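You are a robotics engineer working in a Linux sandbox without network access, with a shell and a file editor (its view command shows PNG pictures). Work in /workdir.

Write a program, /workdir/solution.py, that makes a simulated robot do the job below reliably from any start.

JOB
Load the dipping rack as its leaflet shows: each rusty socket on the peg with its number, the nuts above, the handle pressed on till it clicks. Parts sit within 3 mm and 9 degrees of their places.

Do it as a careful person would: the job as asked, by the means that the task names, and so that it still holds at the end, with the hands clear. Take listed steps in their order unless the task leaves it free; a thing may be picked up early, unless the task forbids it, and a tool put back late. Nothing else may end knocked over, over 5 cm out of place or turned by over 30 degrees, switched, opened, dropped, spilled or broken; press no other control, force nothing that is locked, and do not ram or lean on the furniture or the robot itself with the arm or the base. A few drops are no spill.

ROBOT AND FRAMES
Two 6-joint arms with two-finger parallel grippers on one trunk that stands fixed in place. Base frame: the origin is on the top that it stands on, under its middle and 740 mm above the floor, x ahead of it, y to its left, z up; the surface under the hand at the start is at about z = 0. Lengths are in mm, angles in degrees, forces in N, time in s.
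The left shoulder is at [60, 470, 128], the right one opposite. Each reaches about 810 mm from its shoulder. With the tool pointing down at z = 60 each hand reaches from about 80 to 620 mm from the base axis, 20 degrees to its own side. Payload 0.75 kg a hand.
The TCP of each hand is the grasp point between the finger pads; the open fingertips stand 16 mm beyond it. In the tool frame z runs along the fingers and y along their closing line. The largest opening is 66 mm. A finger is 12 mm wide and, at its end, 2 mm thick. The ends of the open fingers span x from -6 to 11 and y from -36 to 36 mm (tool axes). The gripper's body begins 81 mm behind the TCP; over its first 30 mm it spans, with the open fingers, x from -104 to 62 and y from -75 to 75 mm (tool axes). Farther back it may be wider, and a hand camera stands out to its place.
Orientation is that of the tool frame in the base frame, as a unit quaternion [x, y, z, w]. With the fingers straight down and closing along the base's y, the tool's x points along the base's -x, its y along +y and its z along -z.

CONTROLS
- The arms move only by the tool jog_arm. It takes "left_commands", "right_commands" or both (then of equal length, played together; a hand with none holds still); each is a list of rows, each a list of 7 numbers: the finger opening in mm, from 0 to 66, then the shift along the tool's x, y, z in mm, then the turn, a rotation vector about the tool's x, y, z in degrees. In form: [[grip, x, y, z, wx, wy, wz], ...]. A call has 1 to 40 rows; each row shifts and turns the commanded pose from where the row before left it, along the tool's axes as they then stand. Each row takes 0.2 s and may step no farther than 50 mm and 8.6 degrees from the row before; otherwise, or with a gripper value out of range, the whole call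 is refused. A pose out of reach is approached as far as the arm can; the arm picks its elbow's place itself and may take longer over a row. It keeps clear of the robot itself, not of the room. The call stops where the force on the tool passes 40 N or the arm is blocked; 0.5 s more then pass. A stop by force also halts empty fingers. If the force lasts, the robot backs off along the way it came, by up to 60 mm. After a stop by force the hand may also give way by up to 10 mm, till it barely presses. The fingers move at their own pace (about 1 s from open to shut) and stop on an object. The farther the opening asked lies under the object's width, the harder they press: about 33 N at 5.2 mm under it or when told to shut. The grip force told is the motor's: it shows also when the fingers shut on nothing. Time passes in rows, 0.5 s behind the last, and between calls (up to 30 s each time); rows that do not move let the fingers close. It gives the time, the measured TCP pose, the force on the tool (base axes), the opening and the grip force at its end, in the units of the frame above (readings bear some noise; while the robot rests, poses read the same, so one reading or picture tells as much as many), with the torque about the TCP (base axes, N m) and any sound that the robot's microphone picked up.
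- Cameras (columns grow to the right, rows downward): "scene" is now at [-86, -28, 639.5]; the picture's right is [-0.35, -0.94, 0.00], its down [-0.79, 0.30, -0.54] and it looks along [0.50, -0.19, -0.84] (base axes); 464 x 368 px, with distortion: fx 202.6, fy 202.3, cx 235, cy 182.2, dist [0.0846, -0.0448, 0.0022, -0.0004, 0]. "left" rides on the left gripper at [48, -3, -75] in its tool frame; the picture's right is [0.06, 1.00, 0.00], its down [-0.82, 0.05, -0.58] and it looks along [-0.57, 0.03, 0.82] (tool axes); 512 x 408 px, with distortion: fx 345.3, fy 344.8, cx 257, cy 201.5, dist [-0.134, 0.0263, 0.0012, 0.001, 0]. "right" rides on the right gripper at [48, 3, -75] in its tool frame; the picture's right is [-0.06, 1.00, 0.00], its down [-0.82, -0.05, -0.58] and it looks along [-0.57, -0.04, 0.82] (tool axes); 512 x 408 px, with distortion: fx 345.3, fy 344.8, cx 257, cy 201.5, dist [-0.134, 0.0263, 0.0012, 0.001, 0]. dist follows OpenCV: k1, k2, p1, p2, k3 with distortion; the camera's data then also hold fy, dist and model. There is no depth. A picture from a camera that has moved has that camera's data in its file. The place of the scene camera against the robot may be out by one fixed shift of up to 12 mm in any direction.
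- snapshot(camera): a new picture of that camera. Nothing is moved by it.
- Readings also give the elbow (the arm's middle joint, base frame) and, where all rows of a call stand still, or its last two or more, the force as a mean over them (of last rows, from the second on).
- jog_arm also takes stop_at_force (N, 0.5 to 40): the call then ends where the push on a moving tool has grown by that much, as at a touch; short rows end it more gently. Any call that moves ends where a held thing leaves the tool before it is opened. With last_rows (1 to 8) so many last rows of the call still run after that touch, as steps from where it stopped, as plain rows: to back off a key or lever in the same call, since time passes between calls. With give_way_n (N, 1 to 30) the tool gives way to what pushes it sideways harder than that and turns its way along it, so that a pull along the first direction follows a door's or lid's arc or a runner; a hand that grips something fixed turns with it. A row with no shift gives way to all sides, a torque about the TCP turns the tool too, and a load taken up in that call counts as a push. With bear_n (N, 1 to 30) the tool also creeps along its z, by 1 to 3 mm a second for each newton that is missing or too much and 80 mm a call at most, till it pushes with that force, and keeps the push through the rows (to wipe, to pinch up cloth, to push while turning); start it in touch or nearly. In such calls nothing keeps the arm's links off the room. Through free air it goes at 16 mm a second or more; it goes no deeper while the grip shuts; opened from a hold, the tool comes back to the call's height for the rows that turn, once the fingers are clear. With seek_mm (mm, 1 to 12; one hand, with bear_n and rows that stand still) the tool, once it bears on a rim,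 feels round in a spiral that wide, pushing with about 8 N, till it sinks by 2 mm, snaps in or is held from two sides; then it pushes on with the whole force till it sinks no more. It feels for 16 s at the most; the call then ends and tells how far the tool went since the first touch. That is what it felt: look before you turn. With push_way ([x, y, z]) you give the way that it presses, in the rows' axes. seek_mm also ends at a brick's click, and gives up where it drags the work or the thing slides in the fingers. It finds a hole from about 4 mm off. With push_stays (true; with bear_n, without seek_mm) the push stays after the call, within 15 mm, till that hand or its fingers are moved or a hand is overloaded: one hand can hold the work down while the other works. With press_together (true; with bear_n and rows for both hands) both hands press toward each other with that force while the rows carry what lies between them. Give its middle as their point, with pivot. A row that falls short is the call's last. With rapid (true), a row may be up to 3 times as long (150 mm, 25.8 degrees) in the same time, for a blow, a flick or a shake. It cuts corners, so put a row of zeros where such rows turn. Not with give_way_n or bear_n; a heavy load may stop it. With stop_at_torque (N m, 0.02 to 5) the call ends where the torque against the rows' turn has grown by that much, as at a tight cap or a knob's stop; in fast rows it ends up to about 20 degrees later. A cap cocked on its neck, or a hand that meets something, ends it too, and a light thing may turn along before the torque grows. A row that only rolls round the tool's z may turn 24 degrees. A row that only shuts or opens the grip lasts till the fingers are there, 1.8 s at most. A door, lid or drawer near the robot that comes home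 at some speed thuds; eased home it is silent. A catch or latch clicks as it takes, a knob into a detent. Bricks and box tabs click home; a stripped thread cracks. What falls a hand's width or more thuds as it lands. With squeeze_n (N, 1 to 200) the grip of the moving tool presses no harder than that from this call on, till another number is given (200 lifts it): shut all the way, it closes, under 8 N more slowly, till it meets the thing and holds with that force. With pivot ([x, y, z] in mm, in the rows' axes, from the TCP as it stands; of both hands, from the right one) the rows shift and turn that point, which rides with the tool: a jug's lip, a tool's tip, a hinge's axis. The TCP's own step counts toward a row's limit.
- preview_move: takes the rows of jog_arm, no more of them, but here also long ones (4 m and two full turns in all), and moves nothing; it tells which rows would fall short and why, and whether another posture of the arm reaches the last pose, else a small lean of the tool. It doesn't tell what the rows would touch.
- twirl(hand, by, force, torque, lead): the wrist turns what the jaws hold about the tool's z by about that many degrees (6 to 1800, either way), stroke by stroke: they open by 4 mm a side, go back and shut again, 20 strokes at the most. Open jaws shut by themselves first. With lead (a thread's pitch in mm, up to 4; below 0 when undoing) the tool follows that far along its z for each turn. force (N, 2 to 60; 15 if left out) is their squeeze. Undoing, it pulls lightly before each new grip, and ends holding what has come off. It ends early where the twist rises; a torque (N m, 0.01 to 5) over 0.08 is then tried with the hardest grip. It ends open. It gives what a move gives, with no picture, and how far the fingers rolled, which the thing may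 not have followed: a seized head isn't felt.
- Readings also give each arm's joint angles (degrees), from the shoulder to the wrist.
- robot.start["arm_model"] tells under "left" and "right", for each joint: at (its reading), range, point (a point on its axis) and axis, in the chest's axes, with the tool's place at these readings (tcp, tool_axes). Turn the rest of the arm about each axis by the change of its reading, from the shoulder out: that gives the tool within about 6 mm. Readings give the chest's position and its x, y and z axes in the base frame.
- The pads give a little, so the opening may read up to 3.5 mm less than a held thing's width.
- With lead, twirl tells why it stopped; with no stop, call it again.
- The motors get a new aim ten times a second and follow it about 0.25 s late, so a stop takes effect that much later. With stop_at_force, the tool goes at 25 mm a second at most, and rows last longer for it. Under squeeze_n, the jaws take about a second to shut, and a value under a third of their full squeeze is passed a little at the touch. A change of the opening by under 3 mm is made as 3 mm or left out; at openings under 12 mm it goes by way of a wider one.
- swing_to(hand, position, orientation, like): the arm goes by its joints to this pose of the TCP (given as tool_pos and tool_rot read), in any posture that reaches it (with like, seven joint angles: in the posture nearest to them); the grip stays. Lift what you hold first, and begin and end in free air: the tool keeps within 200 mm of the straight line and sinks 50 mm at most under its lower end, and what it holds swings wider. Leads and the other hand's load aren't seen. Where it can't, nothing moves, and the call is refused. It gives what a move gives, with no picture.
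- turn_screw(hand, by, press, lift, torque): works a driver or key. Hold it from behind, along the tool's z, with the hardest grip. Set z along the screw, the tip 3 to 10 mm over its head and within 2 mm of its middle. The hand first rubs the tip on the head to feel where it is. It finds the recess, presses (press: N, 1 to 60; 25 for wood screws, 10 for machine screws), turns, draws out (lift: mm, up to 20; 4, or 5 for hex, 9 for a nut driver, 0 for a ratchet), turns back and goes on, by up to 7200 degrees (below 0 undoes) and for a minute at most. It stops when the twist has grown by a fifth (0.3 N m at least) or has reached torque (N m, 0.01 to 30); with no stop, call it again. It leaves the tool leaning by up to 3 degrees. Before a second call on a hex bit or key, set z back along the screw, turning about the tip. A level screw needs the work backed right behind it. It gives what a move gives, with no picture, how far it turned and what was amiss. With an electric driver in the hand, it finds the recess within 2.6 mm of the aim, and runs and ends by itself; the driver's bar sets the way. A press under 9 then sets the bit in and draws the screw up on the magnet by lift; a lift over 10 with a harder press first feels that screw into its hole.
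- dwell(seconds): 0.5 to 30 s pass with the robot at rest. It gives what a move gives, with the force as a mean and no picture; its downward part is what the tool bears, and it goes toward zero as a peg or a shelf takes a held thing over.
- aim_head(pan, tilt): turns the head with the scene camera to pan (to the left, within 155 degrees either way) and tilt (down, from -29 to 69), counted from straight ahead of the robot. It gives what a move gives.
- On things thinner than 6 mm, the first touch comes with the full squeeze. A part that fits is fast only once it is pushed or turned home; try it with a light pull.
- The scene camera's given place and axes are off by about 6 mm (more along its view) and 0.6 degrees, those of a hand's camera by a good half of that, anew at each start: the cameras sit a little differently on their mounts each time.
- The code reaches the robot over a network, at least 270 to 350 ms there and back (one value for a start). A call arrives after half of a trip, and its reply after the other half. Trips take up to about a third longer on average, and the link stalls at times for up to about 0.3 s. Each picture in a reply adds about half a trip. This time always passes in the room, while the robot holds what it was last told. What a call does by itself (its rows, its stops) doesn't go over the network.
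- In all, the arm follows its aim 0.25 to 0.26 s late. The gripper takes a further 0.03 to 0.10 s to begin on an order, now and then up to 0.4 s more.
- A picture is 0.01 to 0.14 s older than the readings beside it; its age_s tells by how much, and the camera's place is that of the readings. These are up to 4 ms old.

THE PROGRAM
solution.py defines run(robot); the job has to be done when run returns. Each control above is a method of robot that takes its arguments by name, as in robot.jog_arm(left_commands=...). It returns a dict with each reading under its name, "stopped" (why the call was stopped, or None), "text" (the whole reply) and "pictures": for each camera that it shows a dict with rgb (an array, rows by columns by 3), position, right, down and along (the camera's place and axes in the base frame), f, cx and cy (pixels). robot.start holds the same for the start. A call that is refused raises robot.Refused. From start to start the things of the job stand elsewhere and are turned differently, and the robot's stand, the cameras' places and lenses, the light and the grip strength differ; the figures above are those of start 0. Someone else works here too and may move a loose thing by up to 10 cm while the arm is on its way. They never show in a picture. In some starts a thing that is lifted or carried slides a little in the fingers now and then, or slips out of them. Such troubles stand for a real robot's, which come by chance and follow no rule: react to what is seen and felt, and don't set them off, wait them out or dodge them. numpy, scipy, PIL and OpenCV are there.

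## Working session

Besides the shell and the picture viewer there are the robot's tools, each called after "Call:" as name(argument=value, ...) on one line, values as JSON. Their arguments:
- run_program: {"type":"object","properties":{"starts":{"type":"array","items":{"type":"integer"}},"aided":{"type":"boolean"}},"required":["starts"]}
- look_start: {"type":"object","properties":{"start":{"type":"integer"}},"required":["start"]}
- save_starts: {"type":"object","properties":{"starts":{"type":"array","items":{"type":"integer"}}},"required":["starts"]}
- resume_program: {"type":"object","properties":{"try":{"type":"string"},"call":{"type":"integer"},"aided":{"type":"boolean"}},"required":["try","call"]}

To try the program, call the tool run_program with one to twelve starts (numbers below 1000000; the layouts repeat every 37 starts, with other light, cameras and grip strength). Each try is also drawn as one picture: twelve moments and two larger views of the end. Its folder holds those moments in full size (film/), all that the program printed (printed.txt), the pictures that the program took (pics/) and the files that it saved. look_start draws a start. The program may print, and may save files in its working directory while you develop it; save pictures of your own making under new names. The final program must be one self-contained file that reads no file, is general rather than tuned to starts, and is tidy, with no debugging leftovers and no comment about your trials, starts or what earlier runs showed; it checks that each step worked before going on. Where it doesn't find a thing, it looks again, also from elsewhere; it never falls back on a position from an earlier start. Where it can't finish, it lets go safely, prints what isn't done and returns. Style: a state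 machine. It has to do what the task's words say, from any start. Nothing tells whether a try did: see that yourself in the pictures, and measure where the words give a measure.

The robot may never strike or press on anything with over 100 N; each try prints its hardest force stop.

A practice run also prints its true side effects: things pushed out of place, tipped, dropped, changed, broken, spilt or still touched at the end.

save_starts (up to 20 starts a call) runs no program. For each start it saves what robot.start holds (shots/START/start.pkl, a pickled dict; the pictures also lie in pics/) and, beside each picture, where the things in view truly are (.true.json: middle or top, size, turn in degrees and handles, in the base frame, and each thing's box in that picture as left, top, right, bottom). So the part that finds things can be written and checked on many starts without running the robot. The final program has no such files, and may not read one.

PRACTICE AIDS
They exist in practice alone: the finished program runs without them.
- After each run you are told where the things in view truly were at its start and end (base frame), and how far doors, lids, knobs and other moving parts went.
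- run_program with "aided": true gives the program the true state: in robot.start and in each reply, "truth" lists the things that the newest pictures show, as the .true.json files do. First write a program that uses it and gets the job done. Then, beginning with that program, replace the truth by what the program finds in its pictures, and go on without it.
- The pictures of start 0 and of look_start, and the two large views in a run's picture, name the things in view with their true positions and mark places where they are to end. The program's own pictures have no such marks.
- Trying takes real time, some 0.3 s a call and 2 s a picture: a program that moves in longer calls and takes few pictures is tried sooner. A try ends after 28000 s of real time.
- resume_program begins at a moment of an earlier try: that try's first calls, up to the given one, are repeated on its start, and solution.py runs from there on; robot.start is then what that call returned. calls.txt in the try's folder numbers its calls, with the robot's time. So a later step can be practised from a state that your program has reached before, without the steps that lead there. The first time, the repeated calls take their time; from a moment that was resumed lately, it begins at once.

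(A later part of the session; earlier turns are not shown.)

```bash
cd /workdir; cat src/g_bench.py src/h_plan.py
```

```text
# ---------------------------------------------------------------- what stands on the table

CELL = 10.0
CELLS = np.stack(np.meshgrid(np.arange(-100, 800, CELL), np.arange(-800, 700, CELL), 0.0, indexing="ij"), -1)[:, :, 0]
POST = [prism(14, 0, POST_HEX, 12), prism(8, POST_HEX, POST_TOP, 12)]
BASE = prism(2 * BASE_RADIUS, -BASE_TOP, 0)
OWN_PILLARS = [(0, 0, 25, 700), (60, 470, 60, 300), (60, -470, 60, 300)]
HEAP_SLOPE = 1.7


def block(xs, ys, zs):
    axes = [np.linspace(low, high, int((high - low) / 25) + 2) for low, high in (xs, ys, zs)]
    return np.stack(np.meshgrid(*axes), -1).reshape(-1, 3)


HAND_BODY = np.concatenate([block((-30, 30), (-75, 75), (-111, -81)), block((30, 65), (-22, 22), (-110, -64)),
                            block((-104, -30), (-30, 30), (-135, -99)), block((-40, 40), (-40, 40), (-230, -111))])


@lru_cache(maxsize=None)
def hand_points(gap):
    """Points over the fingers at this opening, and over the gripper's body, in the tool's frame."""
    fingers = [(2.5 + u * min(5 + 0.37 * s, 30), side * (gap / 2 + v * min(2 + 0.38 * s, 30)), FINGERTIP - s)
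               for s in range(0, 97, 6) for u in np.linspace(-1, 1, 5) for v in (0, 1) for side in (1, -1)]
    return np.r_[fingers, HAND_BODY]


def pillar(points):
    """The upright cylinder round some points: x, y, radius and top. Wide plates count as lower than they are."""
    centre = (points.min(0) + points.max(0))[:2] / 2
    radius = norm(points[:, :2] - centre).max()
    return *centre, radius, points[:, 2].max() - (8 if radius > 60 else 0)


class Bench:
    """The loose parts, the rack with what is on it, and a map of where the table is bare."""

    def __init__(self, rack):
        self.rack = rack
        self.parts = []
        self.bare = np.zeros(CELLS.shape[:2], bool)
        self.covered = np.zeros(CELLS.shape[:2], bool)
        self.heaps = np.zeros(CELLS.shape[:2])

    def note(self, view, tint):
        """Takes in a hand camera's picture; returns the loose parts that it shows."""
        view.hide(self.rack.pieces(), 9)
        names = colour_names(view, tint)
        shown = [self.enter(view, kind, fit) for kind, fit in spot(view, names)]
        pixels = view.project(CELLS)
        depth = (CELLS - view.pose[0]) @ view.pose[1][:, 2]
        seen = view.shows(pixels) & (depth > 30) & (depth < SIGHT)
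        table = sample(np.isin(names, ("table", "shade")).astype(np.float32), pixels) > 0.5
        self.bare |= seen & table
        self.covered |= seen & ~table
        for x, y, radius, _ in self.pillars():
            self.bare |= norm(CELLS[..., :2] - (x, y)) < radius + CELL
        inward = CELL * cv2.distanceTransform((~self.bare).astype(np.uint8), cv2.DIST_L2, 3)
        self.heaps = np.where(self.covered, HEAP_SLOPE * (inward - 2 * CELL), 0)
        return shown

    def enter(self, view, kind, fit):
        new = Part(kind, by_label(view, kind, fit.pose) if lean(fit.pose[1]) < 45 else fit.pose)
        new.distance = norm(new.middle() - view.pose[0])
        for part in self.parts:
            if norm((part.middle() - new.middle())[:2]) < 17:
                if new.distance < max(part.distance, 230):
                    part.kind, part.pose, part.distance = kind, new.pose, new.distance
                return part
        self.parts.append(new)
        return new

    def pillars(self, without=None):
        pieces = self.rack.pieces() + [p for part in self.parts if part is not without for p in part.pieces()]
        return np.array([pillar(points) for points in pieces])

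    def obstacles(self, without=None):
        """A function that tells how far some points stay from each obstacle."""
        pillars, heaps = np.r_[self.pillars(without), OWN_PILLARS], self.heaps

        def room(points):
            near = pillars[norm(pillars[:, :2] - points[:, :2].mean(0)) < pillars[:, 2] + 220]
            apart = np.maximum(norm(points[:, None, :2] - near[:, :2]) - near[:, 2], points[:, 2:] - near[:, 3])
            cell = np.clip(np.round((points - CELLS[0, 0])[:, :2] / CELL).astype(int), 0, np.subtract(heaps.shape, 1))
            under = heaps[cell[:, 0], cell[:, 1]]
            return np.r_[apart.min(0), np.where(under > 0, (points[:, 2] - under) / 2, np.inf).min()]

        return room

    def free_spots(self, radius, without=None):
        """Places on the table with nothing within the radius."""
        free = cv2.distanceTransform(self.bare.astype(np.uint8), cv2.DIST_L2, 3) * CELL > radius
        spots = CELLS[::2, ::2][free[::2, ::2]]
        pillars = self.pillars(without)
        return spots[(norm(spots[:, None, :2] - pillars[:, :2]) - pillars[:, 2]).min(1) > radius]


# ---------------------------------------------------------------- planning

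LIFT = 50.0
PLAY = 16.0
SEAT_PLAY = 6.0
SWEET_RADIUS = 420.0


@dataclass
class Slot:
    """A part's place on the rack, and how high above it the part first meets its peg."""
    kind: Kind
    pose: tuple
    rims: tuple


def leaflet(numbers):
    """The places in the leaflet's order, in the rack's frame."""
    def on_peg(angle, z):
        return polar(PEG_CIRCLE, angle, z), rz(angle)

    def on_post(kind, z, yaw=0):
        return Slot(kind, (UP * z, rz(yaw)), tuple(top - z for top in (POST_TOP, POST_HEX) if top > z))

    peg_of = dict(zip(numbers, PEG_ANGLES))
    deck = TUBE.height
    return [on_post(TUBE, 0),
            *(Slot(kind, on_peg(peg_of[kind.number], 0), (10,)) for kind in SOCKETS),
            on_post(DECK, deck),
            *(Slot(NUT, on_peg(angle, deck + DECK_TOP), (16,)) for angle in PEG_ANGLES),
            on_post(COLLAR, deck + DECK.height),
            on_post(HANDLE, deck + DECK.height + COLLAR.height, peg_of[12])]


@dataclass
class Grasp:
    """An arm's grip: the part's pose in the tool's frame, its width there and the lean to put it down with."""
    arm: Arm
    hold: tuple
    width: float
    lean: float = 0.0

    def tool(self, pose):
        return compose(pose, invert(self.hold))

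    def gap(self, play):
        return round(min(self.width + play, OPEN))


def facing(R):
    """The way the hand's camera faces."""
    return bearing(R[:, 1]) - 90


def tilt(R):
    return 180 - lean(R)


def backed_off(pose):
    """Where the hand waits, and looks, before it takes hold."""
    return pose[0] - 30 * pose[1][:, 2] + (LIFT - 30) * UP, pose[1]


class Planner:
    """Chooses grips and places for the table as it stands now."""

    def __init__(self, bench, part):
        self.bench, self.part, self.kind = bench, part, part.kind
        self.room = bench.obstacles(part)

    def cost(self, arm, pose, gap, above):
        """How awkward a tool pose is, with the poses above it that lead there; infinite where it can't be had."""
        margin = min(arm.margin(p) for p in (pose, *above))
        if margin < 0 or apply(pose, HAND_BODY)[:, 2].min() < 10:
            return np.inf
        room = self.room(apply(pose, hand_points(gap)))
        if room.min() < 2:
            return np.inf
        return (np.maximum(14 - room, 0) ** 2).sum() / 15 + max(18 - margin, 0) ** 2 / 25

    def grips(self, pose):
        """Ways to close on the part: the point between the pads, the camera's yaw and the width."""
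        kind, (_, R) = self.kind, pose
        if 45 < lean(R) < 135:
            across = R[:, 0] if kind is HANDLE else np.cross(R[:, 2], UP)
            width, height = HANDLE_BAR if kind is HANDLE else (kind.width, kind.height / 2)
            return [(apply(pose, UP * height), bearing(across) + side, width) for side in (-90, 90)]
        yaws = {NUT: range(30, 360, 60), HANDLE: (0, 180)}.get(kind, range(0, 360, 15))
        height = kind.grip_height if lean(R) < 45 else kind.height / 2
        return [(apply(pose, UP * height), bearing(R[:, 0]) + yaw, kind.width) for yaw in yaws]

    def grasps(self, arm, pose, pitches):
        """The grasps that the arm can make, as pairs of cost and grasp, the best first."""
        found = []
        outward = bearing(pose[0] - arm.shoulder)
        for point, yaw, width in self.grips(pose):
            for pitch in pitches:
                R = hand_turn(yaw, pitch)
                tool = (point - R @ PAD, R)
                tool = raised(tool, max(0, 2 - apply(tool, hand_points(30))[:20, 2].min()))
                grasp = Grasp(arm, compose(invert(tool), pose), width)
                cost = self.cost(arm, tool, grasp.gap(PLAY), (raised(tool, LIFT), backed_off(tool)))
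                found.append((cost + abs(pitch) / 4 + (wrap(yaw - outward) / 60) ** 2, grasp))
        return sorted((item for item in found if item[0] < np.inf), key=lambda item: item[0])

    def seat(self, grasp, slot):
        """The best of the slot's equal poses for this grasp, in the rack's frame, after its cost."""
        rack, options = self.bench.rack, []
        for twist in range(0, 360, 90 if self.kind.number else self.kind.period or 20):
            seat = (slot.pose[0], slot.pose[1] @ rz(twist))
            tool = grasp.tool(compose(rack.pose, seat))
            inward = rack.pose[0] - (tool[0] if norm(seat[0][:2]) > 1 else grasp.arm.shoulder)
            cost = self.cost(grasp.arm, tool, grasp.gap(SEAT_PLAY), [raised(tool, slot.rims[0] + 30)])
            options.append((cost + (wrap(facing(tool[1]) - bearing(inward)) / 35) ** 2, seat))
        return min(options, key=lambda option: option[0])

    def direct(self, arm, pose, slot):
        """The best grasp with which the arm can take the part straight to its slot, if any."""
        best = (np.inf, None)
        for cost, grasp in self.grasps(arm, pose, (0, 12, -12)) if lean(pose[1]) < 45 else []:
            if cost < best[0]:
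                best = min(best, (cost + self.seat(grasp, slot)[0], grasp), key=lambda item: item[0])
        return best[1] if best[0] < 45 else None

    def rests(self, grasp, near, goal):
        """Poses in which the held part can be put down with the grasp's lean, handy for the goal arm first."""
        axis = grasp.hold[1][:, 2]
        inner = np.degrees(np.arctan2(axis[0], -axis[2]))
        pitch = min((wrap(side * grasp.lean - inner) for side in (1, -1)), key=abs)
        if grasp.lean == 0 and abs(pitch) > 45:
            pitch -= np.sign(pitch) * min(abs(pitch) - 45, 9)
        if abs(pitch) > 58:
            return
        spots = self.bench.free_spots(norm(self.kind.points[:, :2]).max() + 28, self.part)
        reach = norm((spots - grasp.arm.shoulder)[:, :2])
        order = abs(norm((spots - goal.shoulder)[:, :2]) - SWEET_RADIUS) + norm((spots - near)[:, :2]) / 3
        order += 2 * np.maximum(reach - 540, 0)
        for place in spots[np.argsort(order)][:60]:
            options = []
            for yaw in range(0, 360, 15):
                pose = rested(self.kind, hand_turn(yaw, pitch) @ grasp.hold[1], place)
                tool = grasp.tool(pose)
                cost = self.cost(grasp.arm, tool, grasp.gap(PLAY), (raised(tool, LIFT), backed_off(tool)))
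                options.append((cost + (wrap(yaw - bearing(place - grasp.arm.shoulder)) / 90) ** 2, pose))
            yield from (pose for cost, pose in sorted(options, key=lambda option: option[0]) if cost < 20)

    def righting(self, arm, pose, goal):
        """A grasp that turns a part a quarter of the way round towards standing, if any."""
        for cost, grasp in self.grasps(arm, pose, (-40, 42)):
            grasp.lean = 0 if lean(pose[1]) < 135 else 90
            if cost < 30 and next(self.rests(grasp, pose[0], goal), None) is not None:
                return grasp
        return None

    def handy_rest(self, grasp, near, goal, slot):
        """A resting pose from which the goal arm can go on with the part, if any."""
        for pose in islice(self.rests(grasp, near, goal), 60):
            if self.direct(goal, pose, slot) if grasp.lean < 45 else self.righting(goal, pose, goal):
                return pose
        return None

    def relay(self, arms, pose, goal, slot):
        """A grasp that brings the part, standing or lying as it is, to where the goal arm can go on."""
        options = [item for arm in arms for item in self.grasps(arm, pose, (0, 12, -12, 24, -24, 36, -36))]
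        for _, grasp in sorted(options, key=lambda item: item[0])[:20]:
            grasp.lean = lean(pose[1]) if lean(pose[1]) > 45 else 0
            if self.handy_rest(grasp, pose[0], goal, slot) is not None:
                return grasp
        return None


def route(arm, goal, body, room):
    """Joint vectors that take the hand and its load up, over to the goal and down, as low as is safe."""
    def lifted(pose, height):
        pose = raised(pose, max(0, height - apply(pose, body)[:, 2].min()))
        outward = polar(10, bearing(pose[0] - arm.shoulder))
        shifts = sorted(range(-25, 15), key=abs)
        return next((p for p in ((pose[0] + n * outward, pose[1]) for n in shifts) if arm.margin(p) >= 0), None)

    best = (-np.inf, None)
    for height in (40, 65, 100, 140, 180, 230):
        ends = [lifted(arm.tool(), height), lifted(goal, height)]
        if any(end is None for end in ends):
            continue
        corners = [arm.q, *map(arm.joints, ends), arm.joints(goal)]
        legs = [[apply(arm.tool(q), body) for q in [a, *arm.between(a, b, 15)]] for a, b in zip(corners, corners[1:])]
        rise, cross, sink = (min(min(room(points).min(), points[:, 2].min()) for points in leg) for leg in legs)
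        clear = min(cross, 4 * rise + 12, 4 * sink + 12)
        best = max(best, (clear, corners[1:]), key=lambda item: item[0])
        if clear > 22:
            break
    if best[0] < 3:
        raise Trouble(f"the {arm.side} arm has no clear way")
    up, over, down = best[1]
    return [up, up, over, over, down]
```

```bash
cd /workdir; cat tmp/build.sh tmp/dev.py tmp/ex.py tmp/u7.py tmp/t2.py tmp/sv.py; cat solution.py
```

```text
cd /workdir; cat src/[a-z]_*.py > tmp/sol.py
import sys,os,pickle,numpy as np
np.set_printoptions(precision=2,suppress=True,linewidth=170)
def startno(): return int(os.getcwd().split('start')[-1].split('_')[0])
class Rec:
    """records all calls and replies"""
    def __init__(s,robot): s.__dict__.update(robot=robot,log=[],start=robot.start,Refused=robot.Refused)
    def __getattr__(s,n):
        def f(**kw):
            r=getattr(s.robot,n)(**kw); s.log.append((n,kw,r)); return r
        return f
def tofile():
    sys.stdout=open('out.txt','w',buffering=1)
import json,glob
from PIL import Image
def loadpic(path):
    d=json.load(open(path[:-4]+'.json')); d['rgb']=np.array(Image.open(path).convert('RGB')); return d
class Fake:
    def __init__(s,n): s.start=pickle.load(open(f'/workdir/shots/{n%37}/start.pkl','rb')); s.next=None
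    def snapshot(s,camera): return {'pictures':{camera:s.next}}
def strip(log): return [(n,kw,{k:v for k,v in r.items() if k!='pictures'}) for n,kw,r in log]
from dev import *
from sol import *
from u7 import kindof
def go(a,pose): return a.through([a.joints(pose)],45)
def begin(robot,left=False):
    L,R=Arm(robot,'left'),Arm(robot,'right')
    B=np.array([*pickle.load(open('/workdir/tmp/bases.pkl','rb'))[startno()%37],0.])
    rack=Rack([L,R],B)
    def lookat(Q,d,t=None): return ((rack.pose[0] if t is None else t)-Q@(np.array([-.57,0,.82])*d+[48,0,-75]),Q)
    go(L,(np.array([330,380,220.]),hand_turn(-20)))
    T=[]
    for y,p,r,d in [(50,-15,0,260),(0,0,8,300),(-50,-15,-8,240),(-95,-5,0,300),(20,-10,-10,250),(80,5,10,330),(130,-15,-8,240),(200,-15,0,250),(100,-10,0,240)]:
        pose=lookat(hand_turn(y,p,r),d)
        if R.margin(pose)<0: continue
        go(R,pose); v=R.look(); rack.sight(R,v)
        px=v.project(rack.pose[0]*[1,1,0]+polar(105,np.arange(0,360,3.))); T.append(sample(tones(v),px[None])[0][v.shows(px)])
    R.tint=np.median(np.concatenate(T),0)[:2]
    print('rack',rack.pose[0],heading(rack.pose[1]),R.calibration,R.tint)
    return L,R,rack
def label_angle(v,k,pose):
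    az=np.arange(0,360,3.); eye=apply(invert(pose),v.pose[0])
    P=np.stack([polar(k.width/2,az,z) for z in np.linspace(.25,.75,12)*k.height]); 
    vis=((eye-P[6])*polar(1,az)).sum(1)/norm((eye-P[6])[:,:2])>.25
    c=sample(v.rgb,v.project(apply(pose,P)))[...,2]; w=(c>np.median(c[:,vis])*1.5+25).mean(0)*vis
    z=(w*np.exp(2j*np.radians(az))).sum()
    return np.degrees(np.angle(z))/2,w.sum()
def F(a): return f"F{a.force} gap {a.gap} gf {a.reply[a.side+'_grip_force']} stop {a.reply['stopped']} t {a.reply['clock']}"
from dev import *
from sol import *
NAMES={'twelve':12,'fourteen':14,'seventeen':17,'nineteen':19,'twenty-two':22,'twenty-four':24}
def kindof(name):
    w=name.split()
    if w[-1]=='socket': return [k for k in SOCKETS if k.number==NAMES[w[2]]][0]
    return {'tube':TUBE,'deck':DECK,'nut':NUT,'collar':COLLAR,'handle':HANDLE}.get(w[-1])
def draw(v,kind,pose,half=60,sc=3):
    c=v.project(apply(pose,kind.middle)); e=kind.edges(apply(invert(pose),v.pose[0])); px=v.project(apply(pose,e.points))
    M=np.array([[-sc,0,half*sc+sc*c[0]],[0,-sc,half*sc+sc*c[1]]],float)
    im=cv2.warpAffine(((v.rgb/255)**.7*255).astype(np.uint8),M,(int(2*half*sc),int(2*half*sc)),flags=cv2.INTER_CUBIC)
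    for p,s in zip(px@M[:,:2].T+M[:,2],v.shows(px)): cv2.circle(im,tuple((p*8).round().astype(int)),8,(0,255,0) if s else (255,0,0),-1,cv2.LINE_AA,3)
    return im
def sheet(ims,cols,f='/workdir/tmp/m.png'):
    ims=ims+[ims[0]*0]*(-len(ims)%cols)
    Image.fromarray(np.vstack([np.hstack(ims[i:i+cols]) for i in range(0,len(ims),cols)])).save(f)
if __name__=='__main__':
  ims=[]
  for n in (0,3):
    V,rp=pickle.load(open(f'/workdir/runs/009_start{n}/views.pkl','rb'))
    for v in V:
        if not v.truth: continue
        k=kindof(v.truth['name'])
        if k in (HANDLE,None): continue
        v.hidden[3:-3,3:-3]=0; v.hide_fingers(v.gap)
        c=np.array(v.truth['centre'])*[1,1,0]
        best=None
        for yaw in ((0,20,40) if k.period else (0,)):
            f=fit_edges([v],k.edges,GREY,(c,rz(yaw)),[10,10,.01,.01,.01,20],(12,8,5,3,2,2))
            if best is None or f.match>best.match: best=f
        f=fit_edges([v],k.edges,GREY,best.pose,[10,10,10,.01,.01,20],(2,2))
        print(n,v.side,k.name,best.pose[0]-c,round(wrap(heading(best.pose[1])-v.truth['yaw'],60),1),round(best.match,2),'z',f.pose[0][2].round(2),round(f.match,2))
        ims.append(draw(v,k,best.pose,60,2))
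  sheet(ims,7)
import sys,pickle; sys.path.insert(0,'/workdir/tmp')
from cam import *
B={}
ims=[]
for i in range(37):
    pic=pickle.load(open(f'shots/{i}/start.pkl','rb'))['pictures']['scene']
    im,xs,ys=topview(pic,-100,800,-800,500,3,5)
    f=im.astype(np.float32); w=f[...,2]
    k=np.zeros((71,71),np.float32); cv2.circle(k,(35,35),35,-1,-1); k/=-k.sum()*1; k2=np.zeros_like(k); cv2.circle(k2,(35,35),26,1,-1); k=np.where(k2>0,k2/k2.sum(),k/np.abs(k[k2==0].sum()))
    s=cv2.filter2D(w,-1,k); s[xs>480]=-99; s[xs<100]=-99; s[:,ys>150]=-99; s[:,ys<-350]=-99
    a,b=np.unravel_index(s.argmax(),s.shape); B[i]=(xs[a],ys[b]); print(i,B[i],end='; ')
    cv2.circle(im,(b,a),27,(255,0,0),1); ims.append(im[:,:,::-1])
pickle.dump(B,open('tmp/bases.pkl','wb'))
cv2.imwrite('tmp/m.png',np.vstack([np.hstack(ims[r*4:r*4+4]) for r in range(3)]))
from u7 import *
V=pickle.load(open(sys.argv[1]+'/views.pkl','rb')); tags=sys.argv[2].split(','); K={k.name:k for k in KINDS}
ims=[draw(v,K[k],p,130,1.15) for t,k,v,p in V if t in tags]
sheet(ims[:int(sys.argv[3]) if len(sys.argv)>3 else 20],5 if len(tags)==1 else len(tags))
import sys; sys.path.insert(0,'/workdir/tmp')
from ex import *
def run(robot):
    tofile(); a=Arm(robot,'right'); np.set_printoptions(precision=2,suppress=True,linewidth=170,sign=' ',floatmode='fixed')
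    def raw(pose,n=1,hold=0,tag=''):
        q=a.inverse(pose); q0=a.q.copy(); aims=[a.aim+(q-a.aim)*(i+1)/n for i in range(n)]+[q]*hold
        a.send(aims); print(tag.ljust(8),'moved',a.q-q0,'lag',a.aim-a.q,'xyz',a.forward(a.q)[0]-pose[0])
    P=lambda z:(np.array([330,-110,z*1.]),hand_turn(140))
    a.line(P(170)); 
    for rep in range(2):
        raw(P(200),3,0,'up')
        raw(P(170),3,0,'down')
        for i in range(4): raw(P(170),1,0,'hold')
        for i in range(2):
            q0=a.q.copy(); a.read(robot.dwell(seconds=2)); print('dwell    moved',a.q-q0)
        for z in range(168,156,-2): raw(P(z),1,0,'step2')
        raw(P(150),8,0,'slow8'); raw(P(142),8,0,'slow8'); raw(P(134),8,4,'slow8h')
```

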